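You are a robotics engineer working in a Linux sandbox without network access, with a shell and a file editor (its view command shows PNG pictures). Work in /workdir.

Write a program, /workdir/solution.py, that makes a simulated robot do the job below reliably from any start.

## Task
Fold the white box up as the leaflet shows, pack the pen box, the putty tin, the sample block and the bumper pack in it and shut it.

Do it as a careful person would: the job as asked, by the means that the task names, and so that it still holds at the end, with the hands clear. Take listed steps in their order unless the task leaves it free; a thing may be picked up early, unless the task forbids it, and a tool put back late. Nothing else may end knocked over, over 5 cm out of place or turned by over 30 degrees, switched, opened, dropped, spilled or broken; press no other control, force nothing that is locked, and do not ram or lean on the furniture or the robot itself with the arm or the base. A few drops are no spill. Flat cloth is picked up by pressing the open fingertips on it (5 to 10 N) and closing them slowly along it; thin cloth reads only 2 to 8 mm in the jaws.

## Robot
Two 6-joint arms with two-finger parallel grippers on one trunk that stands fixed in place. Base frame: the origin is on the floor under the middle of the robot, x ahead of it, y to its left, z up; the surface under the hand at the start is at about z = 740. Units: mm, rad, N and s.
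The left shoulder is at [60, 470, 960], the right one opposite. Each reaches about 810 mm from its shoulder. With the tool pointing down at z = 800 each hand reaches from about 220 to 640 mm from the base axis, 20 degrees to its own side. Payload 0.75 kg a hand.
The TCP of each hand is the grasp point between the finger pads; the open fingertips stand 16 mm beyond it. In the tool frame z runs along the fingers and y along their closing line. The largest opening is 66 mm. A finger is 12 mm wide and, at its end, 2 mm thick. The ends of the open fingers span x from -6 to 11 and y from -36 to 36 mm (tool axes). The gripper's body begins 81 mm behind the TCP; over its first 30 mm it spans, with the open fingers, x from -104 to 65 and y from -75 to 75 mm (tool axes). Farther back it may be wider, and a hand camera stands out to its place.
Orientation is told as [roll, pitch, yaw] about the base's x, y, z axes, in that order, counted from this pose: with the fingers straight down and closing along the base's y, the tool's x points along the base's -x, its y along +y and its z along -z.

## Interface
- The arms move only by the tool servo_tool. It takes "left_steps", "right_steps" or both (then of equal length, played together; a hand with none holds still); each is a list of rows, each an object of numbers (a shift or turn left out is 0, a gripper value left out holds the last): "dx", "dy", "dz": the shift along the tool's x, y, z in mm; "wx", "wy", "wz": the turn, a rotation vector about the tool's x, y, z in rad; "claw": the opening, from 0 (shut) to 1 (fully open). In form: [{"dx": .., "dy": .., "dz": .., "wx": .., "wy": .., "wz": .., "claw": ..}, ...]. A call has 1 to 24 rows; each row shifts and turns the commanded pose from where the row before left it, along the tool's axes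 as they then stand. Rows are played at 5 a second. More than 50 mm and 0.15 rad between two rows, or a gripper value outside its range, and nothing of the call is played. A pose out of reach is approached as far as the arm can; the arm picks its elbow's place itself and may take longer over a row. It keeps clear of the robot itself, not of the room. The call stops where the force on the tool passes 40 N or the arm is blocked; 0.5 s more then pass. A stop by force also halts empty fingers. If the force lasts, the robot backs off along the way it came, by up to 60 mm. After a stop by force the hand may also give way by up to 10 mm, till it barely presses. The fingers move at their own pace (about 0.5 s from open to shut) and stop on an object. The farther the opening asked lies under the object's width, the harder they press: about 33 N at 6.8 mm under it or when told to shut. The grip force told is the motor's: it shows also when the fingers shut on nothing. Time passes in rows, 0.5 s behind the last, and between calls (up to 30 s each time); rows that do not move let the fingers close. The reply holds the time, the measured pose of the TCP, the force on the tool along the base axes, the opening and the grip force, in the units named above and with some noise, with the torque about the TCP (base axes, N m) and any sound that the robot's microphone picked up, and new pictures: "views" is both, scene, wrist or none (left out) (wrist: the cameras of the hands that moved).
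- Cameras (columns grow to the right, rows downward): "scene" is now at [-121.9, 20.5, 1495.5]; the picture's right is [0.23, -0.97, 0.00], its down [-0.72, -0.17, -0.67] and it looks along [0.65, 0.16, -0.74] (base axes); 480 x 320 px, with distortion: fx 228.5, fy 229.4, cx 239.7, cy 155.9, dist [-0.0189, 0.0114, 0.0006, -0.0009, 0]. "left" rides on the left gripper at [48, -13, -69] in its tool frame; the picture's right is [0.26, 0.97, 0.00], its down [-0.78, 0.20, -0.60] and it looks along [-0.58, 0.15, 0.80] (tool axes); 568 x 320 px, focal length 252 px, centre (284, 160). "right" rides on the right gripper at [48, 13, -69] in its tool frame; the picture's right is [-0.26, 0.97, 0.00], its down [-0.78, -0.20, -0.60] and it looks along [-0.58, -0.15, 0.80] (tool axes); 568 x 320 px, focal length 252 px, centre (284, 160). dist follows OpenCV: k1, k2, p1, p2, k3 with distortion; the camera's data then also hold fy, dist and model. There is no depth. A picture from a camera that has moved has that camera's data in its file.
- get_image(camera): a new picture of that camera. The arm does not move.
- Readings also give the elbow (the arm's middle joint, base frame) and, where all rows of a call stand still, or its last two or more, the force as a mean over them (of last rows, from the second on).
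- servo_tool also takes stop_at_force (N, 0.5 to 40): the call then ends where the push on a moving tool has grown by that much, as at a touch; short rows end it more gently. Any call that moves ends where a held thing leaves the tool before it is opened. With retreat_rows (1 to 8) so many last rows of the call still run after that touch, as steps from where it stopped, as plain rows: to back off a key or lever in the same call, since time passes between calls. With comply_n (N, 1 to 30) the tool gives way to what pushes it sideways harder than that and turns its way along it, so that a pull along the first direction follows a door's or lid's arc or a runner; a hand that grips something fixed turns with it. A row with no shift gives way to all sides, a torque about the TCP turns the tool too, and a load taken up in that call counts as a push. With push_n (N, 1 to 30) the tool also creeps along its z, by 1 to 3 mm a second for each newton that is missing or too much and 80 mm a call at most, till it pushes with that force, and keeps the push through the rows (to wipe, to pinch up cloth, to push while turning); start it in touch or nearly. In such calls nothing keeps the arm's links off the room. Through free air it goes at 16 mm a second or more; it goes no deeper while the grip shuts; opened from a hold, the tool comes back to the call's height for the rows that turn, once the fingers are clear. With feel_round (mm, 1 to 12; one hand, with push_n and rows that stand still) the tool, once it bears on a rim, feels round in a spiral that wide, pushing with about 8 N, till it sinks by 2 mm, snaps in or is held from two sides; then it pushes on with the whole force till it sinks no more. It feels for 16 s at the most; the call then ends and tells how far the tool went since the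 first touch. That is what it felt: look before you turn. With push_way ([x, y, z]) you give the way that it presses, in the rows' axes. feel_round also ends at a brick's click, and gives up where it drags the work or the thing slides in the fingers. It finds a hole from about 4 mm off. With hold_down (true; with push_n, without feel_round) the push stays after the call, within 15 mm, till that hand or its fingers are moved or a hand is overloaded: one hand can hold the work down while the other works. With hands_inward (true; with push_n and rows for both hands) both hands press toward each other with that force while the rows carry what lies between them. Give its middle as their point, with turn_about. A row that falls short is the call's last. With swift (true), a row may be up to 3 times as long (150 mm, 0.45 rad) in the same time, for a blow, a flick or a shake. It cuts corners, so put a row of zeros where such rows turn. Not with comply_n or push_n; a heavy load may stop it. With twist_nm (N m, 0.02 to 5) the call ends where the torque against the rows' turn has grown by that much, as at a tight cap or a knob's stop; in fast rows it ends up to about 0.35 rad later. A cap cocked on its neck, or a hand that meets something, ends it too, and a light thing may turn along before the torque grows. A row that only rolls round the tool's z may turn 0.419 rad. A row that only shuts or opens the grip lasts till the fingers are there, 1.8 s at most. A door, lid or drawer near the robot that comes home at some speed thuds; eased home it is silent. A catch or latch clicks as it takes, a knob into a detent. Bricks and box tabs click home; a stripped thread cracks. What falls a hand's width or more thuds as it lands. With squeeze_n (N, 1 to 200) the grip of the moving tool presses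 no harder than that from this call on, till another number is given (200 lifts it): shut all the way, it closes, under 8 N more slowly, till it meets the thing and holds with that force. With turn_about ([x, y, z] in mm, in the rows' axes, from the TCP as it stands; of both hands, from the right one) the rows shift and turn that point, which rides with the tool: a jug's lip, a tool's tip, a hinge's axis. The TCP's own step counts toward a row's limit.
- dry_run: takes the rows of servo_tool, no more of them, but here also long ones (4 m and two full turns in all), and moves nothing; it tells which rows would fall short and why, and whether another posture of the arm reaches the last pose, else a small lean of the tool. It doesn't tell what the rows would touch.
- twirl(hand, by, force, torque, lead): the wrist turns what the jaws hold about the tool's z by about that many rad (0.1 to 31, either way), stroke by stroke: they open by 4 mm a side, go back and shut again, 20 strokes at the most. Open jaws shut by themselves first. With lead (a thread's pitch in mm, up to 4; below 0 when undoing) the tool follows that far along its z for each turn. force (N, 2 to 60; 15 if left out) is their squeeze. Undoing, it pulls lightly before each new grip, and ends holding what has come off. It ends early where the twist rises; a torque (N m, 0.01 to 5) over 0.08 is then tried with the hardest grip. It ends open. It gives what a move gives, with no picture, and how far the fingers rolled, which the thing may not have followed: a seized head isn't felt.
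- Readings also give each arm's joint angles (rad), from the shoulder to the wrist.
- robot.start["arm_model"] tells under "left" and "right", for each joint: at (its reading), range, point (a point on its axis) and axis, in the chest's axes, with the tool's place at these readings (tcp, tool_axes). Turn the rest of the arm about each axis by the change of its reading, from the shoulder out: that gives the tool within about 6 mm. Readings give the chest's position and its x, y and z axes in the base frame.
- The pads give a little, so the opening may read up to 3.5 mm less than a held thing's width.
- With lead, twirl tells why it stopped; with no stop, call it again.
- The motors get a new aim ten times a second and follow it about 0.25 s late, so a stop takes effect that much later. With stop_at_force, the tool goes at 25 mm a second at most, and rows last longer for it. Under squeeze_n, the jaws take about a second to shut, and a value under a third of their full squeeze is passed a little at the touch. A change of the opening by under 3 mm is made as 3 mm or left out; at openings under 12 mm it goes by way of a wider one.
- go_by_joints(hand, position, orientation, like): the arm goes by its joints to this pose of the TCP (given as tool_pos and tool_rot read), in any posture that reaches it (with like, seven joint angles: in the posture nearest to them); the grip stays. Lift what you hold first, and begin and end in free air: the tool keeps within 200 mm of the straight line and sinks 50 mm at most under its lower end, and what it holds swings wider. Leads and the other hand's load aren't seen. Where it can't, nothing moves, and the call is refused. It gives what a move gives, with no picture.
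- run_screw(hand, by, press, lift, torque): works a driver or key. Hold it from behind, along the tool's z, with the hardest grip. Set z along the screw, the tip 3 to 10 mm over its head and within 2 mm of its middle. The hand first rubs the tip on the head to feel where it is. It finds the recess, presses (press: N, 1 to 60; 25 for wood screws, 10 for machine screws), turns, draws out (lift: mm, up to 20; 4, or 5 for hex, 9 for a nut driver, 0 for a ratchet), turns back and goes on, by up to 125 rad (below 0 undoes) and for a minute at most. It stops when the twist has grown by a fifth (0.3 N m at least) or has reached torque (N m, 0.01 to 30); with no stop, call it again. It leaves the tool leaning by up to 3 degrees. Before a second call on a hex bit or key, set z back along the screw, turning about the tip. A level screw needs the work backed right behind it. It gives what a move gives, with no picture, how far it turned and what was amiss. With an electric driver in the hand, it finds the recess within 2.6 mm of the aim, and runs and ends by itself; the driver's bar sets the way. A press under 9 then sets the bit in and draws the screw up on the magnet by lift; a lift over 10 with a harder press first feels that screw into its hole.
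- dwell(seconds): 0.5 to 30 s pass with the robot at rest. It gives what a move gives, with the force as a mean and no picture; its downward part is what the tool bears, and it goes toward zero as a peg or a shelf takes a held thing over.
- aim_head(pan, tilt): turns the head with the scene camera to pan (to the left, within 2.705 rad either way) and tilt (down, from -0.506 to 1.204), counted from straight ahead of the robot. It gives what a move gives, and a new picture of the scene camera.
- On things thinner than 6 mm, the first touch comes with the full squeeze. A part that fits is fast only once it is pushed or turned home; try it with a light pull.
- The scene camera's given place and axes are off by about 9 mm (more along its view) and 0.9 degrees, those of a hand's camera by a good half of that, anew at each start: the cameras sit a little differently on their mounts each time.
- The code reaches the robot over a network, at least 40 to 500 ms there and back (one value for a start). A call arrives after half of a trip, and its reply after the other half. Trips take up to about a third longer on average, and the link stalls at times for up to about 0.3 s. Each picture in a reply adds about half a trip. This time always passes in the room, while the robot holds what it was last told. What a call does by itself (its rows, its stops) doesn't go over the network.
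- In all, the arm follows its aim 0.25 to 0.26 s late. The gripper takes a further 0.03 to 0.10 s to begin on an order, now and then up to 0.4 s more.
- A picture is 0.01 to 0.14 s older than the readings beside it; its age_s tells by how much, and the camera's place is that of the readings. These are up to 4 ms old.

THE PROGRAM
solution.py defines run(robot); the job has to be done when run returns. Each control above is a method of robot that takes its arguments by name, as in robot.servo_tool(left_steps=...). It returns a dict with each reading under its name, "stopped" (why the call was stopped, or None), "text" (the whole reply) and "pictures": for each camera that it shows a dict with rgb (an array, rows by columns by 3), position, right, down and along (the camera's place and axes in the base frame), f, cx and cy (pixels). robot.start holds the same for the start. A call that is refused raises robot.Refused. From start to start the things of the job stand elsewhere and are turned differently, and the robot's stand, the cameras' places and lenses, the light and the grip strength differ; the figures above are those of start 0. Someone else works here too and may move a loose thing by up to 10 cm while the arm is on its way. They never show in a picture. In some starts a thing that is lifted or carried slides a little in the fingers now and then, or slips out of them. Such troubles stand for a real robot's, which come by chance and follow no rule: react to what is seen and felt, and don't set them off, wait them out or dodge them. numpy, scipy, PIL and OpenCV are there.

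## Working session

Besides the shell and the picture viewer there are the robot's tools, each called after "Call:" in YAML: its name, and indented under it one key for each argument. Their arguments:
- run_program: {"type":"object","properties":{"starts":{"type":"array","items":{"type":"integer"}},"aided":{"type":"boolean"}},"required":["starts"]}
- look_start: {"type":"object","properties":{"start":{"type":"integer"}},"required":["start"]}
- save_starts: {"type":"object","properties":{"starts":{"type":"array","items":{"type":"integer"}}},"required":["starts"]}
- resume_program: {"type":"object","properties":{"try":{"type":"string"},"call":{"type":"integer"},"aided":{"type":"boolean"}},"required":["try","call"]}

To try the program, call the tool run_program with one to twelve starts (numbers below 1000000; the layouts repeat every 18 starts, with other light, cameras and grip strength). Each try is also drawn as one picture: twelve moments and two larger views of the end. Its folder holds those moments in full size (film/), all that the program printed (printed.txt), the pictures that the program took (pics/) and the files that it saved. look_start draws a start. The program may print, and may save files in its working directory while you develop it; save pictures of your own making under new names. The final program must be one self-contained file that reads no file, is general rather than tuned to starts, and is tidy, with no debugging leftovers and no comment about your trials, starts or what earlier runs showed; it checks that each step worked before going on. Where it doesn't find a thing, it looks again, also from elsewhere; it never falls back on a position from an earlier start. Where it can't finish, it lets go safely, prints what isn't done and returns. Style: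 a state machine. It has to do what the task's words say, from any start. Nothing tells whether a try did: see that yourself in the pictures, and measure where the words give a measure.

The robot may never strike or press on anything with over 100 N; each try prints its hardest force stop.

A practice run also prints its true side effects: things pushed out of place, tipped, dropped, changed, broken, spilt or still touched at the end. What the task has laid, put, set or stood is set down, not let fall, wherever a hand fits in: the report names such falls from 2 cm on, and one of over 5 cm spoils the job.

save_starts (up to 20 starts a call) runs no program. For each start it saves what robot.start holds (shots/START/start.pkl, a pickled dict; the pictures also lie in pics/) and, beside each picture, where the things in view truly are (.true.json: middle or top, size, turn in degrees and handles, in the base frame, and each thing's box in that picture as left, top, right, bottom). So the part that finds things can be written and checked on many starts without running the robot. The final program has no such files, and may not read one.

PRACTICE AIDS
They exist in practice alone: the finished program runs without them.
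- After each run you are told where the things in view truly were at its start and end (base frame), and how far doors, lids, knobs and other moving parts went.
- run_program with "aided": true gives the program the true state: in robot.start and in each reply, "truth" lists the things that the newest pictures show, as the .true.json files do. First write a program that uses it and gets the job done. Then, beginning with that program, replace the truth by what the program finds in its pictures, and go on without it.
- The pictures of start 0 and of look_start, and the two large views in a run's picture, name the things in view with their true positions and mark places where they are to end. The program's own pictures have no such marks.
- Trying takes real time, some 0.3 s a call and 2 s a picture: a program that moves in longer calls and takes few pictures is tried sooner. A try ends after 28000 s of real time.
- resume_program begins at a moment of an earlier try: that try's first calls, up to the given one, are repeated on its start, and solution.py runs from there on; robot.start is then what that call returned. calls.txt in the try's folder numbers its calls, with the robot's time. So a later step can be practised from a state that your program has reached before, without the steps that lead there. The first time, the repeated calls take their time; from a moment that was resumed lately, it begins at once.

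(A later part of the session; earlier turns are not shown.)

```bash
cd /workdir; cat src/60_* src/75_* src/80_*
```

```text
# ---------------------------------------------------------------- the workplace

class Job:
    """The robot, what it knows of the table, and the moves that all steps share."""

    def __init__(self, robot):
        self.rig = Rig(robot)
        self.arms = list(self.rig.arms.values())
        self.head_errors = np.zeros(6)
        self.box = self.leaflet = self.station = None
        self.things = {}         # the things whose places are known
        self.mistaken = set()    # those that were not where the scene camera seemed to show them
        self.packed = set()

    def hands(self):
        """The arm at the box's front and the arm at its lid."""
        return self.arms[::-self.box.side]

    def other(self, arm):
        return self.arms[arm is self.arms[0]]

    def obstacles(self, arm, opening=JAW):
        return Obstacles(arm, opening, self.other(arm), self.box, self.leaflet, list(self.things.values()))

    def view(self, arm=None):
        name = arm.name if arm else "scene"
        return View(self.rig.call("get_image", camera=name)["pictures"][name], arm, self.head_errors, self.arms)

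    def travel(self, arm, q, opening=JAW):
        """Go to a posture through free air."""
        require(in_range(q), f"the {arm.name} hand can't reach")
        self.release(arm)
        for _ in range(3):
            self.rig.play(arm, [(via, SLACK, opening) for via in self.obstacles(arm, opening).route(q) + [q]])
            if norm(arm.lag()) < 7 and norm(rotvec(arm.pose().R.T @ arm.aim().R)) < rad(2):
                return
            self.rig.anchor(arm, arm.read_pose())
        raise Trouble(f"the {arm.name} hand doesn't get to where it is sent")

    def rest(self, arm):
        if norm(arm.aim().p - REST[arm.name].p) > 1:
            self.travel(arm, posture(arm.name, REST[arm.name]))

    def best(self, arm, stroke, *choices):
        _, option = self.obstacles(arm).easiest(stroke, choices)
        require(option, f"the {arm.name} hand has no room")
        return option

    def plan(self, arm, stroke, *choices):
        return list(stroke(*self.best(arm, stroke, *choices)))

    def approach(self, arm, key, way=25 * UP):
        self.travel(arm, posture(arm.name, key.pose.shifted(way)), key.opening)
        self.rig.follow(arm, key.but(push=SLACK))

    def leave(self, arm, by=45 * UP):
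        arm.holding = None
        self.rig.follow(arm, arm.key(push=SLACK), arm.key().shifted(by), step=12)

    def release(self, arm):
        if arm.holding:
            self.leave(arm, 75 * UP)

    def face(self, arm, at):
        """Bring a hand's camera over a point of the box."""
        self.release(arm)
        self.travel(arm, viewpoint(arm, self.box.pose()(at), self.obstacles(arm), 270))

    def look(self, *creases, arm=None, at=(0, 0, 20), shapes=({},)):
        """Measure where the box is and how far these creases are folded. An arm that is given goes to look."""
        if arm:
            self.face(arm, at)
        views = [self.view(each) for each in [None] + self.arms]
        score, box = max((track(views, self.box.folded(shape), creases) for shape in shapes), key=lambda fit: fit[0])
        require(score > 10, "the box is not where it was")
        self.box = box
        return box.angles

    def find_blank(self):
        view = self.view()
        blank = find_blank(view)
        require(blank, "the flat box is not to be seen")
        self.box = track([view], blank, ())[1]

    def floor(self, spot):
        return TABLE + 3 * bool((abs(self.box.pose().back(spot)[:2]) < 92).all())

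    def clearance(self, points, name):
        """How far points are, at the least, from the box's standing panels and from the things but this one."""
        standing = {panel: placing for panel, placing in self.box.frames().items() if placing.R[2, 2] < 0.99}
        others = [thing.distance(points) for thing in self.things.values() if thing.name != name]
        return np.min([card_distance(standing, points)] + others)

    def nearer(self, spot):
        return min(self.arms, key=lambda arm: norm(spot - SHOULDER[arm.name]))

    def peer(self, arm, spot, distance, avoid=()):
        self.rest(self.other(arm))
        self.travel(arm, viewpoint(arm, spot, self.obstacles(arm), distance, avoid))
        return self.view(arm)

    def find_things(self, *names):
        """Find things with the scene camera; what it doesn't show, the hands look for."""
        def views():
            yield self.view()
            for spot in [self.box.pose().p] + [vec(x, y, TABLE) for y in (450, 250, -250, -450) for x in (330, 540)]:
                yield self.peer(self.nearer(spot), spot, 330)

        for view in views():
            found = {name: find_thing(view, name, TABLE) for name in names if view.arm or name not in self.mistaken}
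            self.things.update({name: thing for name, thing in found.items() if thing})
            names = [name for name in names if not found.get(name)]
            if not names:
                return
        raise Trouble(f"the {names[0]} is not to be seen")

    def look_at(self, arm, name):
        """See a thing from close by, from one place after another."""
        spot, tried = self.things[name].pose.p, []
        for distance in (220, 280, 250, 330):
            view = self.peer(arm, spot, distance, tried)
            tried.append(arm.q)
            thing = find_thing(view, name, self.floor(spot), TABLE_TOP[norm(TABLE_TOP - spot, axis=1) < 150])
            if thing:
                self.things[name] = thing
                return thing
        del self.things[name]
        self.mistaken.add(name)
        raise Trouble(f"the {name} is not where it was seen")


REST = {hand: Pose((300, 480 * side, 1000), DOWNWARD) for hand, side in SIDE.items()}


# ---------------------------------------------------------------- states: getting ready and packing

SLOTS = {"sample block": (-34, -38, 0), "bumper pack": (42, -38, 0), "pen box": (0, 60, 0), "putty tin": (0, 16, 90)}
SQUEEZE = 10


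def plan_carry(job, arm, thing, goal):
    """The keys at which an arm takes a thing and sets it down, or None if it can't."""
    opening = min(thing.size[1] + 24, JAW)

    def stroke(sideways, lean, spin, flip, end):
        R = frame(vec(np.sin(rad(lean)), 0, -np.cos(rad(lean))), vec(0, flip, 0))
        spot = (6.5 - thing.size[2] / 2) * UP
        taking = thing.pose.R @ rot_z(rad(spin)) @ turn(vec(rad(sideways), 0, 0)) @ R
        take = tip_at(thing.pose(spot) + opening / 2 * abs(rad(sideways)) * UP, taking, opening=opening)
        put = tip_at(goal.pose(spot), goal.pose.R @ rot_z(rad(end)) @ R, opening=thing.size[1] + 8)
        tips = take.pose([fingertip(opening + 12, side) for side in (1, -1)])
        return [take, put, take.drawn(55), put.shifted(80 * UP)] if job.clearance(tips, thing.name) > 12 else []

    _, option = job.obstacles(arm).easiest(stroke, (
        (0, 7, -7, 14, -14), (20, 28, 12, 35, 0, 42), range(0, 360, 30 if thing.round else 180), FLIPS, (0, 180)))
    return option and stroke(*option)[:2]


def draw_out(job, arm, thing):
    """Drag a thing that can't be gripped where it lies to where it is easier to reach and has more room."""
    spine = thing.balls()[:, :3]

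    def merit(shift):
        room = [min(job.clearance(spine + part * shift, thing.name), 70) for part in (0.25, 0.5, 0.75, 1)]
        return min(room) + room[-1] - abs(norm((thing.pose.p + shift - SHOULDER[arm.name])[:2]) - 430)

    shift = max((rot_z(rad(way)) @ (far, 0, 0) for way in range(0, 360, 15) for far in (35, 80)), key=merit)
    drag(job, arm, [spine[np.argmax(spine @ shift)] + thing.size[2] / 2 * UP], shift, 7, 0.0)
    job.things[thing.name] = Thing(thing.name, thing.pose.shifted(shift))


def carry(job, name, goal):
    """Take a thing from where it is and set it down at a goal. Returns the arm that did it."""
    rig = job.rig
    for _ in range(5):
        arm = job.nearer(job.things[name].pose.p)
        thing = job.look_at(arm, name)
        keys = plan_carry(job, arm, thing, goal)
        if not keys:
            draw_out(job, arm, thing)
            continue
        take, put = keys
        job.travel(arm, posture(arm.name, take.drawn(55).pose), take.opening)
        seen = find_thing(job.view(arm), name, job.floor(thing.pose.p), near=thing)
        if seen:
            break
    else:
        raise Trouble(f"the {name} can't be got at")
    take = Key(seen.pose @ thing.pose.inverse() @ take.pose)
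    rig.follow(arm, take.drawn(30), take)
    rig.grip(arm, 0.0, SQUEEZE)
    rig.wait(1)
    require(-5 < arm.opening() - thing.size[1] < 4, f"the {name} is not in the jaws")
    del job.things[name]
    arm.load = Thing(name, put.pose.inverse() @ goal.pose)
    rig.follow(arm, arm.key().shifted(60 * UP), step=12)
    job.travel(arm, posture(arm.name, put.pose.shifted(80 * UP)), 0.0)
    rig.follow(arm, Key(put.pose).shifted(12 * UP))
    rig.follow(arm, Key(put.pose.shifted(arm.lag() * (1, 1, 0) + UP)), step=4)
    rig.follow(arm, arm.key(push=-7 * UP))
    arm.load, job.things[name] = None, goal
    rig.grip(arm, put.opening)
    job.leave(arm, 75 * UP)
    return arm


def survey(job):
    """Find the blank, and learn the arms' and the cameras' errors from pictures of it."""
    rig = job.rig
    for arm in job.arms:
        rig.anchor(arm, REST[arm.name])
    for pan, tilt in (0.0, 0.85), (0.3, 0.95), (-0.3, 0.95):
        rig.call("aim_head", pan=pan, tilt=tilt)
        views = [job.view()]
        job.box, job.leaflet = find_blank(views[0]), find_leaflet(views[0])
        if job.box and job.leaflet:
            break
    else:
        raise Trouble("the flat box and its leaflet are not to be seen")
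    job.find_things(*SIZES)
    for arm in job.arms:
        for q in survey_postures(arm, job.box, job.obstacles(arm)):
            job.travel(arm, q)
            views.append(job.view(arm))
        job.rest(arm)
    job.head_errors, job.box = calibrate(views + [job.view()], job.arms, job.box)
    job.leaflet = find_leaflet(job.view()) or job.leaflet
    foot = job.leaflet((0, 0, 0))[0] - 150 * abs(job.leaflet.R[1, 0])
    job.station = vec(np.clip(foot - 225, 405, 420), -15 * job.box.side, 0)
    return clear_table


def in_the_way(job, first, points):
    """Whether the blank, on its way by the first place to its station, or a hand at its edges comes to these points."""
    for place in [*np.linspace(job.box.place, first, 6), *np.linspace(first, job.station, 10)]:
        local = job.box.moved(place).pose().back(points)
        if any((inside_by(outline, local) > -25).any() for _, _, _, outline in PANELS.values()):
            return True
    x, y = abs(local[:, 0]), local[:, 1]
    pried = norm(job.box.moved(first).pose().back(points) - (-150, 15, 0), axis=1) < 65
    return bool((pried | ((x < 70) & (y > -285) & (y < 455)) | ((x < 175) & (y > -200) & (y < 330))).any())


def apart(job, thing, gap):
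    """Whether a thing would lie at least so far from the others."""
    return all(min(other.distance(thing.rim()).min(), thing.distance(other.rim()).min(),
                   thing.distance(other.balls()[:, :3]).min() - other.size[1] / 2) > gap
               for other in job.things.values() if other.name != thing.name)


def clear_table(job):
    """Set aside those of the four things that lie where the box will be folded, or are hard to reach."""
    job.find_blank()
    job.find_things(*SIZES)
    first = first_place(job.box)
    for name, thing in list(job.things.items()):
        if in_the_way(job, first, thing.rim()) or min(norm(thing.pose.p - p) for p in SHOULDER.values()) > 635:
            side = np.sign(thing.pose.p[1])
            places = [lying(name, x, side * y, 0) for x in range(380, 601, 20) for y in range(330, 551, 20)]
            free = [place for place in places
                    if apart(job, place, 40) and not in_the_way(job, first, place.rim() - (0, 20 * side, 0))]
            require(free, f"there is no room to set the {name} aside")
            job.rest(carry(job, name, min(free, key=lambda place: norm(place.pose.p - thing.pose.p))))
            return clear_table
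    return bring_blank


def lies_in_box(job, thing, margin=79):
    """Whether a thing lies on the box's floor, clear of where wings and flap come down."""
    return bool((abs(job.box.pose().back(thing.rim())[:, :2]) < margin).all())


def slot_for(job, name):
    """The free place in the box that is nearest to a thing's own."""
    x, y, yaw = SLOTS[name]
    for gap in (7, 2):
        for dx, dy, turned in sorted(itertools.product(range(-96, 97, 8), range(-128, 129, 4), (0, 90)), key=norm):
            middle = job.box.pose()((x + dx, (y + dy) * job.box.side, 0))
            slot = lying(name, *middle[:2], job.box.place[2] + rad(yaw + turned), TABLE + 3)
            if lies_in_box(job, slot, 75) and apart(job, slot, gap):
                return slot
    raise Trouble(f"there is no room in the box for the {name}")


def pack(job):
    front, back = job.hands()
    job.rest(front)
    job.look(arm=back, at=(0, 20, 20))
    job.rest(back)
    names = [name for name in SLOTS if name not in job.packed]
    job.find_things(*names)
    for name in names:
        arm = carry(job, name, slot_for(job, name))
        require(lies_in_box(job, job.look_at(arm, name)), f"the {name} doesn't lie in the box")
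        job.packed.add(name)
    return stand_lid


# ---------------------------------------------------------------- the state machine

TRIES = 5
FRONT, LID = ("front", "rim", "inner"), ("back", "lid")
SHAPES = {FRONT: ((0, 0, 0), (15, 63, 0), (60, 65, 10), (70, 70, 55), (89, 80, 99)),
          LID: ((2, 2), (28, 14), (48, 25), (65, 45), (88, 55), (89, 90))}

# For each state: its part of the job, the creases that it may leave at any angle if it fails, and where to go on then.
Step = collections.namedtuple("Step", "part creases again")
STEPS = {
    survey: Step("finding the box", None, survey),
    clear_table: Step("making room", None, clear_table),
    bring_blank: Step("bringing the blank within reach", None, bring_blank),
    raise_near_side: Step("lifting the blank", SIDES, bring_blank),
    stand_sides: Step("standing the sides up", SIDES, stand_sides),
    fold_front_ears: Step("folding the front ears", SIDES + FRONT_EARS, stand_sides),
    crease_rim: Step("creasing the rim", SIDES + FRONT_EARS + FRONT, stand_sides),
    roll_front: Step("rolling the front wall over the ears", SIDES + FRONT, roll_front),
    lock_front: Step("locking its tabs", SIDES + FRONT, roll_front),
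    fold_back_ears: Step("folding the back ears", BACK_EARS, fold_back_ears),
    raise_back: Step("raising the back wall", LID, raise_back),
    crease_wings: Step("creasing wings and flap", LID + WINGS + ("flap",), raise_back),
    fold_wings: Step("folding the wings in", LID + WINGS, fold_wings),
    pack: Step("packing", (), pack),
    stand_lid: Step("standing the lid up", LID, stand_lid),
    shut_lid: Step("shutting the lid", LID + ("flap",), stand_lid),
    inspect: Step("seeing that it stays shut", LID + ("flap",), stand_lid),
}


def back_off(job):
    """Let go of everything and bring both hands clear."""
    rig = job.rig
    for arm in sorted(job.arms, key=lambda arm: bool(arm.holding)):
        with contextlib.suppress(Trouble, rig.robot.Refused):
            arm.holding = arm.load = None
            rig.follow(arm, Key(arm.pose(), push=SLACK))
            if job.obstacles(arm, arm.jaws).room(arm.q) < 10:
                rig.grip(arm, min(arm.opening() + 14, JAW))
                rig.follow(arm, arm.key().drawn(35), arm.key().drawn(50).shifted(35 * UP))
    for arm in job.arms:
        with contextlib.suppress(Trouble, rig.robot.Refused):
            job.rest(arm)
            rig.anchor(arm, REST[arm.name])


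def take_stock(job, creases):
    """Find the box anew, see how these creases stand, and bring it back to its station."""
    shapes = [{}] + [dict(zip(row, shape)) for row in SHAPES if row[0] in creases for shape in SHAPES[row]]
    job.box.angles["base"] = 0
    found = find_box(job.view(), *map(job.box.folded, shapes))
    require(found, "the box is not to be seen")
    job.box = job.box.moved(found.place)
    front, back = job.hands()
    job.face(front, (0, -110, 50))
    job.look(*creases, arm=back, at=(0, 170, 110), shapes=shapes)
    fetch_box(job)
    for arm in job.arms:
        job.rest(arm)


def run(robot):
    """Each state does one step, checks it and returns the next. After a failure the robot takes stock and goes on."""
    job, state, unknown, failures = Job(robot), survey, None, collections.Counter()
    while state:
        try:
            if unknown is not None:
                take_stock(job, unknown)
            state, unknown = state(job), None
        except (Trouble, robot.Refused) as trouble:
            back_off(job)
            failures[state] += 1
            if failures[state] == TRIES:
                left = [step.part for step in STEPS.values()][list(STEPS).index(state):]
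                print(f"Stopped, because {trouble}. Not done: {', '.join(left)}.")
                return
            print(f"Trouble with {STEPS[state].part}: {trouble}. Trying again.")
            _, unknown, state = STEPS[state]
    print("The box is folded, packed and shut.")
```

```bash
cd /workdir; cat src/30_* src/35_* src/40_* src/42_*
```

```text
# ---------------------------------------------------------------- the box

CARD = 741.2


def mirrored(half):
    return half + [(-x, y) for x, y in half[::-1]]


def box_panels():
    """Each panel's parent, crease point, crease axis and outline on the flat blank (y toward the lid)."""
    panels = {
        "base": (None, (91.5, 0), (0, 1), mirrored([(91.5, -96.5), (91.5, 96.5)])),
        "front": ("base", (0, -96.5), (-1, 0), mirrored([(93.8, -145.6), (93.8, -96.5)])),
        "rim": ("front", (0, -145.6), (-1, 0), mirrored([(89.3, -152.3), (89.3, -145.6)])),
        "inner": ("rim", (0, -152.3), (-1, 0), mirrored([(86.8, -197.6), (89.3, -152.3)])),
        "back": ("base", (0, 96.5), (1, 0), mirrored([(90.7, 96.5), (90.7, 145.8)])),
        "lid": ("back", (0, 145.8), (1, 0), mirrored([(87.3, 145.8), (87.3, 328.4)])),
        "flap": ("lid", (0, 328.4), (1, 0), mirrored([(82.2, 328.4), (71, 369)])),
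    }
    for s, which in ((1, "far "), (-1, "near ")):
        def sided(points):
            return [(s * x, y) for x, y in points[::s]]
        side = which + "side"
        panels[side] = ("base", (s * 91.5, 0), (0, -s), sided([(91.5, -93), (141, -93), (141, 93), (91.5, 93)]))
        panels[which + "front ear"] = (side, (s * 117, -93), (-1, 0), sided(
            [(95.3, -93), (95.3, -151.5), (129, -151.5), (139, -132), (139, -93)]))
        panels[which + "back ear"] = (side, (s * 117, 93), (1, 0), sided(
            [(93.5, 93), (139, 93), (138.5, 128.3), (127.8, 148.4), (93.5, 148.4)]))
        panels[which + "wing"] = ("lid", (s * 87.5, 237), (0, -s), sided(
            [(87.5, 150.8), (97, 154), (107, 163), (117, 177), (126.6, 196.4), (126.5, 305.7), (87.5, 321)]))
    return {name: (parent, vec(*pivot, 0), vec(*axis, 0), np.array([(x, y, 0.0) for x, y in outline]))
            for name, (parent, pivot, axis, outline) in panels.items()}


PANELS = box_panels()


class Box:
    """Where the box lies, whether its lid is to the left (side 1) or right (-1), and its creases' angles in degrees."""

    def __init__(self, place, side, angles=None):
        self.place, self.side = np.array(place, float), side
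        self.angles = dict.fromkeys(PANELS, 0.0)
        self.angles.update(angles or {})

    def pose(self):
        return Pose((*self.place[:2], CARD), rot_z(self.place[2]) * (1, self.side, 1))

    def folded(self, angles):
        return Box(self.place, self.side, {**self.angles, **angles})

    def moved(self, place):
        return Box(place, self.side, self.angles)

    def frames(self):
        """For each panel, the motion that takes the flat blank's points to where they are."""
        frames = {}
        for name, (parent, pivot, axis, _) in PANELS.items():
            frames[name] = (frames[parent] if parent else self.pose()) @ about(pivot, axis * rad(self.angles[name]))
        return frames

    def crease(self, name):
        """Axes on a panel's crease: x toward its parent, y along the crease, z off the parent's inner face."""
        parent, pivot, axis, _ = PANELS[name]
        return self.frames()[parent] @ Pose(pivot, frame(UP, axis))


def card_distance(frames, points):
    """How far points are from the nearest panel."""
    least = np.full(len(points), 1e3)
    for name, placing in frames.items():
        local = placing.back(points)
        least = np.minimum(least, np.hypot(local[:, 2], np.minimum(inside_by(PANELS[name][3], local), 0)))
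    return least


def inside_by(outline, points):
    """How far points lie within a convex outline that runs anticlockwise; negative outside."""
    along = unit(np.roll(outline, -1, 0) - outline)[:, :2]
    inward = along[:, ::-1] * (-1, 1)
    return (points[..., :2] @ inward.T - (outline[:, :2] * inward).sum(1)).min(-1)


def card_edges():
    """Points along the panels' edges: panel, place, direction, and the free width beside each (none at a crease)."""
    runs = []
    for name, (_, _, _, outline) in PANELS.items():
        runs += [(name, a, b, None) for a, b in zip(outline, np.roll(outline, -1, 0))]
    for x in (-69, 32.5):
        runs += [("base", vec(x, -86, 0), vec(x + 36.5, -86, 0), 4.5),
                 ("base", vec(x + 36.5, -90.5, 0), vec(x, -90.5, 0), 4.5)]
    found = []
    for name, a, b, gap in runs:
        along = unit(b - a)
        count = max(1, round(norm(b - a) / 5))
        for i in range(count):
            point = a + (b - a) * (i + 0.5) / count
            if point[1] < -197 and 34 < abs(point[0]) < 68:
                point[1] = -200.4
            beside = point + np.outer(np.arange(0.7, 30), np.cross(along, UP))
            covered = np.any([inside_by(panel[3], beside) > -0.2 for panel in PANELS.values()], 0)
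            found.append((name, point, along, gap or (float(covered.argmax()) if covered.any() else 99.0)))
    return [np.array(column) for column in zip(*found)]


EDGE_PANEL, EDGE_POINT, EDGE_ALONG, EDGE_FREE = card_edges()
EDGES_OF = {name: np.flatnonzero(EDGE_PANEL == name) for name in PANELS}


def placed(frames, flat=EDGE_POINT):
    """Where points that belong to the edges are."""
    points = np.empty_like(flat)
    for name, rows in EDGES_OF.items():
        points[..., rows, :] = frames[name](flat[..., rows, :])
    return points


# ---------------------------------------------------------------- the things

SIZES = {"sample block": vec(75, 45, 19), "bumper pack": vec(60, 40, 20),
         "pen box": vec(115, 20, 20), "putty tin": vec(50, 50, 20)}


class Thing:
    """One of the things to pack. Its pose is that of its middle, with x along its length."""

    def __init__(self, name, pose):
        self.name, self.pose, self.size = name, pose, SIZES[name]
        self.round = name == "putty tin"

    def place(self):
        return vec(*self.pose.p[:2], np.arctan2(self.pose.R[1, 0], self.pose.R[0, 0]))

    def distance(self, points):
        return norm(np.maximum(abs(self.pose.back(points)) - self.size / 2, 0), axis=-1)

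    def rim(self, level=1.0):
        """Points round its top (level 1) or its foot (level -1), anticlockwise."""
        if self.round:
            flat = np.array([(np.cos(a), np.sin(a)) for a in rad(np.arange(0, 360, 15))])
        else:
            flat = vec((1, 1), (-1, 1), (-1, -1), (1, -1))
        return self.pose(np.column_stack([flat, np.full(len(flat), level)]) * self.size / 2)

    def balls(self):
        length, width, _ = self.size
        return np.array([(*self.pose((x, 0, 0)), 0.7 * width) for x in np.linspace(-1, 1, 5) * (length - width) / 2])


def lying(name, x, y, yaw, floor=TABLE):
    return Thing(name, Pose((x, y, floor + SIZES[name][2] / 2), rot_z(yaw)))


# ---------------------------------------------------------------- seeing

ARM_ERRORS = vec(.012, .012, .012, .035, .02, .05, .005, .008, 5, 4, 5, .007, .007, .007)
HEAD_ERRORS = vec(6, 6, 9, .012, .012, .012)


def camera_mount(hand):
    s = -SIDE[hand]
    return Pose((47.9, 12.8 * s, -69), frame(vec(-0.5767, -0.1527 * s, 0.8025), vec(-0.7759, -0.2052 * s, -0.5966)))


def nudge(errors):
    return Pose(errors[:3], turn(errors[3:]))


class View:
    """A picture with its camera; arm is None for the scene camera."""

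    def __init__(self, picture, arm, head_errors, arms):
        self.arm, self.rgb = arm, np.asarray(picture["rgb"], np.uint8)
        self.focal = vec(picture["f"], picture.get("fy", picture["f"]))
        self.centre = vec(picture["cx"], picture["cy"]) - 0.5
        self.dist = picture.get("dist")
        self.given = Pose(picture["position"], frame(np.array(picture["along"]), np.array(picture["down"])))
        if arm:
            self.q, self.opening = arm.read_joints(), max(arm.opening(), 0.0)
        self.camera = self.true_camera(arm.errors if arm else head_errors)
        self.doubt = (4.0 if arm.push.any() else 1.6) if arm else 0.7    # how far that place may be off
        self.open = self.past([arm_balls(each, each.joints(), each.opening()) for each in arms])
        self.smooth = smooth = cv2.GaussianBlur(self.rgb.astype(np.float32), (0, 0), 0.8 if arm else 0.5)
        self.blue, self.value = np.ascontiguousarray(smooth[..., 2]), smooth.max(2)
        self.paleness = smooth[..., 2] / (smooth[..., 0] + 1)
        logs = np.log(smooth + 8)
        self.shades = np.dstack([logs[..., 1], 2 * (logs[..., 2] - logs[..., 0])])
        self.bright = np.percentile(self.value, 95)
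        size = 5 if arm else 2
        dark = cv2.morphologyEx(np.uint8(self.value < (0.3 if arm else 0.4) * self.bright), cv2.MORPH_OPEN,
                                np.ones((size + 1, size + 1)))
        self.hidden = cv2.dilate(dark, np.ones((2 * size + 1, 2 * size + 1)))

    def past(self, bodies):
        """Which pixels look past the robot's own arms and deck."""
        rows, columns = self.rgb.shape[:2]
        pixels = np.dstack(np.meshgrid(np.arange(1.5, columns, 4), np.arange(1.5, rows, 4)))
        rays = unit(np.dstack([(pixels - self.centre) / self.focal, np.ones(pixels.shape[:2])]))
        middles, radii = map(np.concatenate, zip(*bodies))
        middles = self.camera.back(middles)
        apart = norm(middles, axis=1) > radii + 15
        met = rays @ middles[apart].T > np.sqrt((middles[apart] ** 2).sum(1) - radii[apart] ** 2)
        edge = vec(DECK_FRONT + 5, self.camera.p[1], DECK_TOP) - self.camera.p
        deck = (rays @ (np.cross((0, 1, 0), edge) @ self.camera.R) > 0) & (edge[2] < 0)
        return cv2.resize(np.float32(~(met.any(2) | deck)), (columns, rows))

    def true_mount(self, errors):
        return camera_mount(self.arm.name) @ nudge(errors[8:])

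    def true_camera(self, errors):
        if not self.arm:
            return self.given @ nudge(errors)
        return forward(self.arm.name, self.q + self.arm.offsets(self.q, errors)) @ self.true_mount(errors)

    def project(self, points, camera=None):
        local = (camera or self.camera).back(points)
        xy = local[..., :2] / np.maximum(local[..., 2:], 1.0)
        if self.dist is not None:
            k1, k2, p1, p2 = self.dist[:4]
            r2 = np.minimum((xy ** 2).sum(-1, keepdims=True), 4.0)
            xy = (xy * (1 + k1 * r2 + k2 * r2 ** 2) + 2 * xy.prod(-1, keepdims=True) * (p1, p2)
                  + (r2 + 2 * xy ** 2) * (p2, p1))
        return xy * self.focal + self.centre


def sample(image, pixels, outside=0):
    pixels = np.clip(pixels, -1e4, 1e4).astype(np.float32)
    flat = pixels.ndim == 2
    pixels = pixels[None] if flat else pixels
    found = cv2.remap(image, pixels[..., 0], pixels[..., 1], cv2.INTER_LINEAR, borderValue=outside)
    return found[0] if flat else found


def find_steps(image, hidden, pixels, normals, reach, least):
    """Along each normal, where the picture darkens most: whether there is such a step, and its pixel."""
    offsets = np.arange(-reach - 2, reach + 3)
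    lines = pixels[:, None] + normals[:, None] * offsets[:, None]
    profile = sample(image, lines)
    blind = sample(hidden, lines, 255) > 0
    blind = blind[:, :-2] | blind[:, 2:]
    fall = profile[:, :-2] - profile[:, 2:]
    k = np.argmax((fall * ~blind * (1 - 0.3 * (offsets[1:-1] / reach) ** 2))[:, 1:-1], 1) + 1
    rows = np.arange(len(k))
    a, b, c = fall[rows, k - 1], fall[rows, k], fall[rows, k + 1]
    shift = offsets[k + 1] + np.clip(0.5 * (a - c) / (a - 2 * b + c - 1e-6), -1, 1)
    found = (b > least) & (b >= a) & (b >= c) & ~blind[rows, k] & ~blind[:, reach + 1]
    return found, pixels + normals * shift[:, None]


def solve(blocks, x, prior, spread, scale, rounds=3):
    """Robust Gauss-Newton. Each block is (indices of the unknowns that it depends on, function of x)."""
    x = x.copy()
    for _ in range(rounds):
        H, g = np.diag(spread ** -2.0), (x - prior) / spread ** 2
        for indices, misses in blocks:
            r = misses(x)
            if not len(r):
                continue
            J = np.empty((len(r), len(indices)))
            for column, i in enumerate(indices):
                moved = x.copy()
                moved[i] += spread[i] * 1e-3
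                J[:, column] = (misses(moved) - r) / (spread[i] * 1e-3)
            weight = 0.15 / (scale ** 2 + r ** 2)
            H[np.ix_(indices, indices)] += J.T @ (J * weight[:, None])
            g[indices] += J.T @ (r * weight)
        x -= np.linalg.solve(H, g)
    return x, np.sqrt(np.diag(np.linalg.inv(H)))


def edge_pixels(view, frames, camera=None):
    """The cut edges in a picture: pixels, outward normals, and how many pixels a millimetre of card covers."""
    pixels = view.project(placed(frames), camera)
    normals = unit(view.project(placed(frames, EDGE_POINT + EDGE_ALONG), camera) - pixels)[:, ::-1] * (1, -1)
    outward = view.project(placed(frames, EDGE_POINT + np.cross(EDGE_ALONG, UP)), camera) - pixels
    gain = (outward * normals).sum(1)
    return pixels, normals * np.sign(gain)[:, None], abs(gain)


def finger_edges(hand, opening):
    """Points on the fingers' outline as the hand's camera sees it, and the outline's direction there."""
    corners = np.array([(17.25, 18.22, -25), (8.85, 0.66, 15.9), (8.85, -0.11, 15.9), (-1.31, -0.11, 15.9),
                        (-15.5, 3.7, -25)]) + (0, opening / 2, 0)
    points, along = [], []
    for s in (1, -1):
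        for a, b, count in [(0, 1, 14), (2, 3, 6), (3, 4, 14)][:3 if opening > 40 else 1]:
            a, b = corners[a] * (1, s, 1), corners[b] * (1, s, 1)
            points += list(np.linspace(a, b, count + 2)[1:-1])
            along += [s * unit(b - a)] * count
    return np.array(points), np.array(along)


def calibrate(views, arms, box):
    """Fit the arms' and the cameras' errors and the flat blank's place to pictures of the blank and the fingers.

    Sets the arms' errors, and returns the scene camera's errors and the blank."""
    spread = np.concatenate([(30, 30, 0.1), HEAD_ERRORS] + [ARM_ERRORS] * len(arms))
    prior = np.concatenate([box.place, np.zeros(len(spread) - 3)])
    share = {None: np.arange(3, 9), **{arm: 9 + 14 * i + np.arange(14) for i, arm in enumerate(arms)}}

    def blank_block(view, x, reach):
        own = share[view.arm]
        camera, frames = view.true_camera(x[own]), box.moved(x[:3]).frames()
        pixels, normals, gain = edge_pixels(view, frames, camera)
        found, seen = find_steps(view.blue, view.hidden, pixels, normals, reach, 0.08 * view.bright)
        found &= (gain * EDGE_FREE > 4) & (camera.back(placed(frames))[:, 2] > 20)
        flat, normals, seen = EDGE_POINT[found] + 0.8 * UP, normals[found], seen[found]
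        return np.r_[0:3, own], lambda x: (
            (view.project(box.moved(x[:3]).pose()(flat), view.true_camera(x[own])) - seen) * normals).sum(1)

    def finger_block(view, x, reach):
        own = share[view.arm]
        points, along = finger_edges(view.arm.name, view.opening)
        pixels = view.project(points, view.true_mount(x[own]))
        normals = unit(view.project(points + along, view.true_mount(x[own])) - pixels)[:, ::-1] * (1, -1)
        shade = np.minimum(view.value, (0.45 if reach > 4 else 1.0) * view.bright).astype(np.float32)
        found, seen = find_steps(shade, np.zeros_like(view.hidden), pixels, normals, reach, 0.08 * view.bright)
        points, normals, seen = points[found], normals[found], seen[found]
        return own[8:], lambda x: 0.5 * ((view.project(points, view.true_mount(x[own])) - seen) * normals).sum(1)

    x = prior.copy()
    for reach in (6, 4, 3):
        x, _ = solve([blank_block(view, x, reach) for view in views if not view.arm], x, prior, spread, reach / 4)
    for reach in (40, 32, 24, 16, 10, 6, 4):
        blanks = [blank_block(view, x, reach if view.arm else 3) for view in views]
        fingers = [finger_block(view, x, reach) for view in views if view.arm]
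        x, _ = solve(blanks + fingers, x, prior, spread, reach / 6)
    for arm in arms:
        misses = np.hstack([block[1](x) for view, block in zip(views, blanks) if view.arm is arm] + [99.0])
        require(np.median(abs(misses)) < 1.5, "the pictures of the blank don't agree")
    for arm in arms:
        arm.errors = x[share[arm]]
        arm.q = arm.joints()
    return x[3:9], box.moved(x[:3])


# ---------------------------------------------------------------- following the box as it folds

CREASES = list(PANELS)[1:]
ARRISES = np.stack([EDGE_POINT - 1.5 * UP, EDGE_POINT + 1.5 * UP])    # the edges of the card's outer and inner face
ARRIS_SHOWS = np.stack([(EDGE_FREE == 0) | (EDGE_FREE > 1), EDGE_FREE > 0])
DARK_SIDE = np.outer((-1, 1), EDGE_FREE > 0)                          # a cut is darker than what lies beside it


def in_sight(eye, frames, points):
    """Whether no panel stands between the eye and each point."""
    clear = np.ones(len(points), bool)
    for name, placing in frames.items():
        start, ends = placing.back(eye), placing.back(points)
        face = 1.4 * np.sign(start[2])
        behind = np.flatnonzero(clear & ((ends[:, 2] - face) * (start[2] - face) < 0))
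        rays = ends[behind] - start
        clear[behind] = inside_by(PANELS[name][3], start + rays * (face - start[2]) / rays[:, 2:]) < 0.2
    return clear


class Outline:
    """The box's edges that a view should show, and how much the picture looks like an edge at and beside each."""

    def __init__(self, view, frames, off, reach):
        self.view, self.camera = view, view.camera.shifted(off)
        points = placed(frames, ARRISES)
        pixels = view.project(points, self.camera)
        self.shown = ARRIS_SHOWS & (self.camera.back(points)[..., 2] > 40) & (sample(view.hidden, pixels, 1) == 0)
        self.shown[self.shown] = in_sight(self.camera.p, frames, points[self.shown])
        self.pixels = pixels[self.shown]
        along = view.project(placed(frames, ARRISES + EDGE_ALONG)[self.shown], self.camera) - self.pixels
        self.normals = unit(along)[:, ::-1] * (1, -1) * np.linalg.det(frames["base"].R)
        self.middles = reach + min(reach, 1) * (np.arange(len(along)) * 0.618 % 1 - 0.5)    # spread within a pixel
        self.likeness = np.zeros((0, 2 * reach + 1))
        if len(along):
            across = np.arange(-0.5, 2 * reach + 1) - self.middles[:, None]
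            lines = self.pixels[:, None] + self.normals[:, None] * across[..., None]
            steps = np.diff(sum(sample(view.shades, lines + k * unit(along)[:, None]) for k in (-2, 0, 2)) / 3, axis=1)
            fitting = steps @ (1, 0.5) * DARK_SIDE[self.shown, None] >= 0
            likeness = np.log1p(2500 * fitting * (steps ** 2).sum(2)) / 10 - 0.12
            self.likeness = likeness * (sample(view.hidden, lines[:, 1:], 1) == 0)
            self.likeness *= np.minimum(norm(along, axis=1), 1)[:, None]

    def shifts(self, points):
        """How many pixels each edge would lie to its side if the edges were at these points."""
        return ((self.view.project(points[self.shown], self.camera) - self.pixels) * self.normals).sum(1)


def track(views, box, creases):
    """Fit the box to pictures, from where it is thought to be. The creases that are named may be far off.

    The unknowns are its place, its angles, and how far each camera is off. Returns the fit's score and the box."""
    prior = np.r_[box.place, [box.angles[name] for name in CREASES], np.zeros(3 * len(views))]
    spread = np.r_[5, 5, 0.025, [10 if name in creases else 2 for name in CREASES],
                   np.repeat([view.doubt for view in views], 3)]
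    angles, chance = slice(3, 3 + len(CREASES)), np.random.default_rng(0)

    def shaped(x):
        return Box(x[:3], box.side, dict(zip(CREASES, x[angles])))

    def offs(x):
        return x[angles.stop:].reshape(-1, 3)

    def outlines(x, reach):
        frames = shaped(x).frames()
        return [Outline(view, frames, off, reach) for view, off in zip(views, offs(x))]

    def doubt(x):
        return 4 * np.log1p(((x - prior) / spread) ** 2 / 8).sum(-1) + (np.minimum(x[..., angles] + 1, 0) ** 2).sum(-1)

    def score(x):
        return sum(outline.likeness.sum() for outline in outlines(x, 0)) - doubt(x)

    def refine(x, reach):
        """Search along one direction after another, with the edges' shifts taken as linear in the unknowns."""
        seen, axes, strides = outlines(x, reach), np.eye(len(x)), np.linspace(-1, 1, 31)
        likeness, middles = np.vstack([each.likeness for each in seen]), np.hstack([each.middles for each in seen])
        slopes = []
        for step in axes * spread / 100:
            points = placed(shaped(x + step).frames(), ARRISES)
            slopes.append(100 * np.hstack([each.shifts(points - off) for each, off in zip(seen, offs(step))]))
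        slopes, move = np.transpose(slopes), np.zeros(len(x))
        unsure = np.linalg.cholesky(np.linalg.inv(axes + 0.01 * slopes.T @ slopes))
        for way in [*axes, *axes, *unit(chance.normal(size=(70, len(x))) @ unsure.T), *axes]:
            rows = np.flatnonzero(abs(slopes @ way) > 1e-6)
            trials = move + np.outer(strides * abs(strides) * reach / 8, way)
            whole, part = np.divmod(np.clip(trials @ slopes[rows].T + middles[rows], 0, 2 * reach - 0.01), 1)
            scores = likeness[rows, whole.astype(int)] * (1 - part) + likeness[rows, whole.astype(int) + 1] * part
            move = trials[np.argmax(scores.sum(1) - doubt(x + trials * spread))]
        return x + move * spread

    x = refine(prior, 20)
    for i in np.flatnonzero(np.isin(CREASES, creases)) + 3:
        x = max((np.r_[x[:i], angle, x[i + 1:]] for angle in [x[i], *range(0, 125, 3)]), key=score)
    x = refine(refine(x, 10), 4)
    return score(x), shaped(x)
```

```bash
cd /workdir; cat src/44_* src/50_*
```

```text
# ---------------------------------------------------------------- finding the things and the leaflet

TABLE_TOP = np.array([(x, y, TABLE) for x in range(170, 840, 6) for y in range(-700, 701, 6)
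                      if np.hypot(x - 60, abs(y) - 470) < 780])    # as far as the arms reach


def ramp(value, low, high):
    return np.clip((value - low) / (high - low), 0, 1)


TINTS = {    # how strongly a colour is that of each thing, from its red, blue and light as against the table's wood
    "sample block": lambda red, blue, light: 3 * ramp(red + 0.45 * blue, -0.02, -0.17) * ramp(blue, 0.3, 0.2),
    "bumper pack": lambda red, blue, light: (3 * ramp(red, 0.06, 0.26) * ramp(red + 0.36 * blue, -0.01, 0.03)
                                             * ramp(blue, -0.05, -0.2)),
    "putty tin": lambda red, blue, light: 3 * ramp(blue, -0.08, -0.5) * ramp(red + 0.42 * blue, 0.03, -0.02),
    "pen box": lambda red, blue, light: (6 * ramp(blue - red, 0.18, 0.78) * ramp(blue, 0.05, 0.18)
                                         + 3 * ramp(light, -0.5, -1.3) * ramp(blue, -0.1, 0.03)),
    "paper": lambda red, blue, light: ramp(blue, 0.05, 0.13) * ramp(light, -0.7, -0.45),
}


def tint(view, name):
    logs = np.log(view.smooth + 8)
    colours = np.dstack([logs[..., 0] - logs[..., 1], logs[..., 2] - logs[..., 1], logs[..., 1]])
    table = sample(colours, view.project(TABLE_TOP))
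    table = table[table[:, 2] > np.log(0.5 * view.bright + 8)]
    wood = np.median(table[table[:, 1] <= np.median(table[:, 1])], 0) if len(table) else 0
    return np.float32(TINTS[name](*np.moveaxis(colours - wood, 2, 0)))


def laid_at(places, points):
    """Points of a thing, for each of many places (x, y, yaw) of it."""
    x, y, yaw = places.T[..., None]
    u, v, z = np.moveaxis(points, -1, 0)
    return np.stack([x + u * np.cos(yaw) - v * np.sin(yaw), y + u * np.sin(yaw) + v * np.cos(yaw), z + 0 * x], -1)


def climb(score, places):
    """Keep the best of some places and scatter new ones round them, ever more finely. Returns the best."""
    chance = np.random.default_rng(0)
    for scatter in (6, 4, 3, 2, 1.2, 0.7, 0.4):
        scores = np.hstack([score(some, scatter) for some in np.array_split(places, len(places) // 4000 + 1)])
        best = places[np.argsort(-scores)[:15]]
        places = np.vstack([best, *(best + scatter * chance.normal(size=(30, *best.shape)) * (0.7, 0.7, 0.02))])
    return best[0]


def find_box(view, *boxes):
    """The box by its pale shape, or None. It is folded like one of these, and turned roughly as that is."""
    paper = (2 * tint(view, "paper") - 1) * view.open

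    def fit(box):
        upright = box.moved((0, 0, 0)).frames()
        inner, outer = (EDGE_POINT + by * np.cross(EDGE_ALONG, UP) for by in (-5, 18))
        border = in_sight(view.camera.p, box.frames(), 2 * placed(box.frames(), outer) - view.camera.p)
        inside = np.vstack([placed(upright, inner)[border][::3], placed(upright, inner)[~border][::12]])
        outside = placed(upright, outer)[border][::3]

        def score(places, _):
            return np.subtract(*(sample(paper, view.project(laid_at(places, each))).mean(1) for each in (inside, outside)))

        places = itertools.product(range(240, 620, 15), range(-250, 251, 15), box.place[2] + rad(range(-60, 61, 5)))
        place = climb(score, np.array(list(places)))
        return score(place[None], 0)[0], box.moved(place)

    score, box = max(map(fit, boxes), key=lambda pair: pair[0])
    return box if score > 0.7 else None


def find_blank(view):
    return find_box(view, *(Box((430, 0, 0), side) for side in (1, -1)))


def find_leaflet(view):
    """The middle of the standing leaflet's foot, with x pointing behind it; or None."""
    paper = tint(view, "paper")
    foot = np.array([(0, y, TABLE) for y in np.linspace(-185, 185, 18)])
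    sides = np.array([(0.15 * z, y, TABLE + z) for y in (-185, 185) for z in range(30, 270, 40)])
    inside, outside = np.vstack([foot + 7 * UP, sides]), np.vstack([foot - (7, 0, 0), sides * (1, 1.2, 1)])

    def score(places, _):
        inner, outer = (view.project(laid_at(places, points)) for points in (inside, outside))
        return (sample(view.open, outer) * (sample(paper, inner) - sample(paper, outer))).mean(1)

    places = itertools.product(range(520, 900, 10), range(-300, 301, 30), rad(range(-24, 25, 4)))
    place = climb(score, np.array(list(places)))
    return Pose((*place[:2], TABLE), rot_z(place[2])) if score(place[None], 0)[0] > 0.4 else None


def find_thing(view, name, last=None, within=0):
    """A thing, by its colour and by the edges all round its outline; or None.

    It is sought all over the table, or within some way of where it last was. If that is 0, a part of it will do."""
    floor = last.rim(-1)[0, 2] if last else TABLE
    colour, model, in_place = tint(view, name), lying(name, 0, 0, 0, floor), last and not within
    corners = model.rim()
    parts = [0.5] if model.round else np.linspace(0.12, 0.88, 8)
    sides = np.roll(corners, -1, 0) - corners
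    rim = np.vstack([corners + part * sides for part in parts])
    outward = np.tile(np.cross(unit(sides), UP), (len(parts), 1))
    clutter = np.float32(view.value < 0.4 * view.bright) * (view.open / 6 if view.arm else 1)

    def contrast(places, margin):
        top, normals = laid_at(places, rim), laid_at(places * (0, 0, 1), outward)
        rays = view.camera.p - top
        outline = top - model.size[2] * UP * ((normals * rays).sum(2, keepdims=True) > 0)
        label = top - 3.6 * normals if model.round else outline
        margin = np.maximum(margin, 1.3 * norm(rays, axis=2, keepdims=True) / view.focal[0])
        inner, outer, around = (view.project(label + by * normals) for by in (-margin, margin, 22))
        shown = sample(view.open, inner) * sample(view.open, outer)
        step = np.tanh(sample(colour, inner) - sample(colour, outer))
        if view.arm:    # from close by the edges are sharp, while glare may take the colour away
            shades = [sample(view.shades, view.project(outline + by * margin * normals)) for by in (-1, 1, 3)]
            across, beyond = norm(np.diff(shades, axis=0), axis=3)
            step = 0.35 * step + 0.65 * np.tanh(10 * np.maximum(across - beyond - 0.02, 0))
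        return (shown * step - sample(clutter, around)).mean(1), shown.mean(1)

    def score(places, margin):
        strength, shown = contrast(places, margin)
        if in_place:
            return strength - 0.9 * shown - norm((places - last.place()) * (1, 1, 30), axis=1) / 200
        return strength

    spots = TABLE_TOP[norm(TABLE_TOP - last.pose.p, axis=1) < within] if last else TABLE_TOP
    places = [last.place()] if last else []
    if len(spots):
        spots = spots[sample(cv2.dilate(colour, np.ones((5, 5))) * view.open, view.project(spots + 17 * UP)) > 0.5]
        places += [(x, y, rad(yaw)) for x, y, _ in spots for yaw in range(0, 1 if model.round else 180, 15)]
    if not places:
        return None
    place = climb(score, np.array(places))
    (strength,), (shown,) = contrast(place[None], 1.5)
    return lying(name, *place, floor) if shown > (0.25 if in_place else 0.65) and strength > 0.57 * shown else None


# ---------------------------------------------------------------- keeping clear

HAND_BALLS = np.array([(0, y, -93, 21) for y in (-58, -30, 0, 30, 58)] + [
    (0, 0, -130, 34), (0, 0, -170, 34), (0, 0, -200, 40), (-83, 0, -114, 31), (-48, 0, -120, 20), (52, 0, -74, 20)],
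    float)
FINGER_BALLS = np.array([(3.8, 1, 11, 4), (3, 4, 2, 6.5), (2, 7, -10, 11), (1, 11, -28, 16), (0, 12, -55, 20)])
FINGERS = 2 * len(FINGER_BALLS)
DECK_FRONT, DECK_TOP = 165.0, 840.0


def arm_balls(arm, q, opening):
    """Balls that cover an arm and its load, fingers first: their middles and radii."""
    elbow, wrist, tool = links(arm.name, q)
    finger = FINGER_BALLS + (0, opening / 2, 0, 0)
    balls = np.vstack([finger, finger * (1, -1, 1, 1), HAND_BALLS] + ([arm.load.balls()] if arm.load else []))
    return np.vstack([tool(balls[:, :3]), np.linspace(wrist, elbow, 7)[1:]]), np.r_[balls[:, 3], [38.0] * 6]


class Obstacles:
    """What an arm must keep off: table, deck, leaflet, the other arm, the box and the things."""

    def __init__(self, arm, opening, other, box, leaflet, things):
        self.arm, self.opening, self.leaflet, self.things = arm, opening, leaflet, things
        self.other = arm_balls(other, other.q, other.jaws)
        self.frames = box.frames() if box else {}

    def gaps(self, q, opening=None, folded=None):
        """Each ball's distance from the table, from the box and the things, and from all the rest."""
        middles, radii = arm_balls(self.arm, q, self.opening if opening is None else opening)
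        rest = (norm(middles[:, None] - self.other[0], axis=2) - self.other[1]).min(1)
        rest = np.minimum(rest, np.maximum(middles[:, 0] - DECK_FRONT, middles[:, 2] - DECK_TOP))
        if self.leaflet:
            local = self.leaflet.back(middles)
            beside = np.maximum(abs(local[:, 1]) - 210, local[:, 2] - 320)
            rest = np.minimum(rest, np.maximum(0.15 * local[:, 2] - local[:, 0], beside))
        work = card_distance(folded.frames() if folded else self.frames, middles)
        for thing in self.things:
            work = np.minimum(work, thing.distance(middles))
        return middles[:, 2] - TABLE - radii, work - radii, rest - radii

    def room(self, q):
        table, work, rest = self.gaps(q)
        return min(table.min() - 20, work.min(), rest.min())

    def ease(self, keys, least=0.0):
        """How well the arm can pass through these keys: 1 with room to spare, under 0 not at all."""
        worst, before = 1.0 if keys else -9.0, None
        for key in keys:
            q = posture(self.arm.name, key.pose)
            if not in_range(q) or (before is not None and abs(q - before).max() > 1.5):
                return -9.0
            table, work, rest = self.gaps(q, key.opening, key.box)
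            worst = min(worst, (q[2] - 0.4) / 0.35, (q[4] - 0.12) / 0.25, (2.97 - abs(q[5])) / 0.3,
                        table[FINGERS:].min() / 20, (work[FINGERS:].min() + 3) / 15, rest.min() / 25)
            before = q
            if worst < least:
                break
        return worst

    def easiest(self, stroke, choices, least=0.0):
        """Of a stroke's options, the first that is easy, else the easiest; with its ease."""
        best = (least, None)
        for option in itertools.product(*choices):
            ease = self.ease(stroke(*option), best[0])
            if ease > best[0] + 0.02:
                best = (ease, option)
            if ease >= 1:
                break
        return best

    def route(self, goal, start=None):
        """A clear joint path to a posture: direct if it can be, else by way of one or two others."""
        arm = self.arm
        start = arm.q if start is None else start
        ends = [(forward(arm.name, q).p, self.room(q)) for q in (start, goal)]

        def leg(a, b):
            path = arm.swing(b, a)
            for q in np.linspace(a, b, 2 * len(path) + 1)[1:]:
                place = forward(arm.name, q).p
                if self.room(q) < min([18.0] + [room - 1 + 0.15 * norm(place - p) for p, room in ends]):
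                    return None
            return path

        direct = leg(start, goal)
        if direct:
            return direct
        chance = np.random.default_rng(0)
        outs, ins = [], []
        for attempt in range(300):
            scatter = min(1.0, attempt / 60)
            part = (0, 1, 0.5)[attempt % 3] if attempt < 18 else chance.uniform()
            via = (start + part * (goal - start) + scatter * chance.normal(size=6) * (0.3, 0.2, 0.3, 0.4, 0.3, 0.4)
                   - vec(0, 0.08 + 0.07 * (attempt // 3 % 6), 0, 0, 0, 0))
            if not in_range(via):
                continue
            out, into = leg(start, via), leg(via, goal)
            if out and into:
                return out + into
            for other, rest in (ins if out else outs if into else [])[-4:]:
                link = leg(via, other) if out else leg(other, via)
                if link:
                    return out + link + rest if out else rest + link + into
            if out or into:
                (outs if out else ins).append((via, out or into))
        raise Trouble(f"no clear way for the {arm.name} arm")


def survey_postures(arm, box, obstacles):
    """Postures from which the hand's camera sees the flat blank so that its pictures tell the arm's errors."""
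    chance = np.random.default_rng(1)
    points, along = box.pose()(EDGE_POINT[EDGE_FREE > 9]), EDGE_ALONG[EDGE_FREE > 9] @ box.pose().R.T
    mount, known, chosen = camera_mount(arm.name), np.eye(14), []

    def camera(q, errors):
        return forward(arm.name, q + arm.offsets(q, errors)) @ mount @ nudge(errors[8:])

    def information(q):
        eye = camera(q, np.zeros(14))
        local = eye.back(points)
        u, v = (local[:, :2] / np.maximum(local[:, 2:], 1)).T
        seen = (abs(u) < 1.0) & (abs(v) < 0.55) & ((v < -0.25) | (abs(u) < 0.25))
        if seen.sum() < 50:
            return np.zeros((14, 14))
        normals = unit(np.cross(local[seen], along[seen] @ eye.R))
        J = np.hstack([normals, np.cross(local[seen], normals)]) * 250 / norm(local[seen], axis=1)[:, None]
        steps = [eye.inverse() @ camera(q, errors) for errors in np.diag(ARM_ERRORS)]
        K = np.array([np.r_[step.p, step.R[2, 1], step.R[0, 2], step.R[1, 0]] for step in steps]).T
        doubt = np.linalg.inv(0.3 * J.T @ J + 1e-6 * np.eye(6)) + np.diag([0.3] * 3 + [4e-6] * 3)
        return K.T @ np.linalg.solve(doubt, K)

    for roll in (0, 52, 97, 137, 23, -52, -97, -137):
        candidates = []
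        for _ in range(1500):
            place = box.pose()(chance.uniform((-170, -260, 65), (140, 380, 170)))
            R = leaning(arm.name, place, *chance.uniform((-17, -34, roll - 17), (46, 34, roll + 17)))
            q = posture(arm.name, Pose(place, R))
            if in_range(q) and q[4] > 0.35 and abs(q[3]) < 1.3 and q[2] > 0.5 and obstacles.room(q) > 30:
                candidates.append((q, information(q)))
                if len(candidates) == 50:
                    break
        if candidates:
            q, gained = max(candidates, key=lambda c: np.linalg.slogdet(known + c[1])[1])
            known = known + gained
            chosen.append(q)
    return chosen


def viewpoint(arm, spot, obstacles, distance, avoid=()):
    """The nearest posture from which the hand's camera looks down on a spot, past the other arm."""
    mount, ray, found = camera_mount(arm.name), unit(vec(0, -0.17, 1)), []
    middles, radii = obstacles.other
    for out, sideways, roll in itertools.product((-20, -8, 4, 16), (-20, 0, 20), range(-135, 136, 45)):
        R = leaning(arm.name, spot, out, sideways, roll)
        way = R @ mount.R @ ray
        q = posture(arm.name, Pose(spot - distance * way - R @ mount.p, R))
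        if way[2] < -0.7 and in_range(q) and q[2] > 0.5 and q[4] > 0.3:
            nearest = spot - way * np.clip((spot - middles) @ way, 0, distance)[:, None]
            sight = (norm(middles - nearest, axis=1) - radii).min()
            alike = sum(max(0.0, 1.5 - norm(q - other)) for other in avoid)
            found.append((norm((q - arm.q) * (2, 2, 1, 0.5, 0.5, 0.4)) + max(0.0, 70 - sight) / 25 + 3 * alike, q))
    for _, q in sorted(found, key=lambda pair: pair[0]):
        if obstacles.room(q) > 25:
            return q
    if distance > 380:
        raise Trouble(f"the {arm.name} hand has no place to look from")
    return viewpoint(arm, spot, obstacles, distance + 50, avoid)
```

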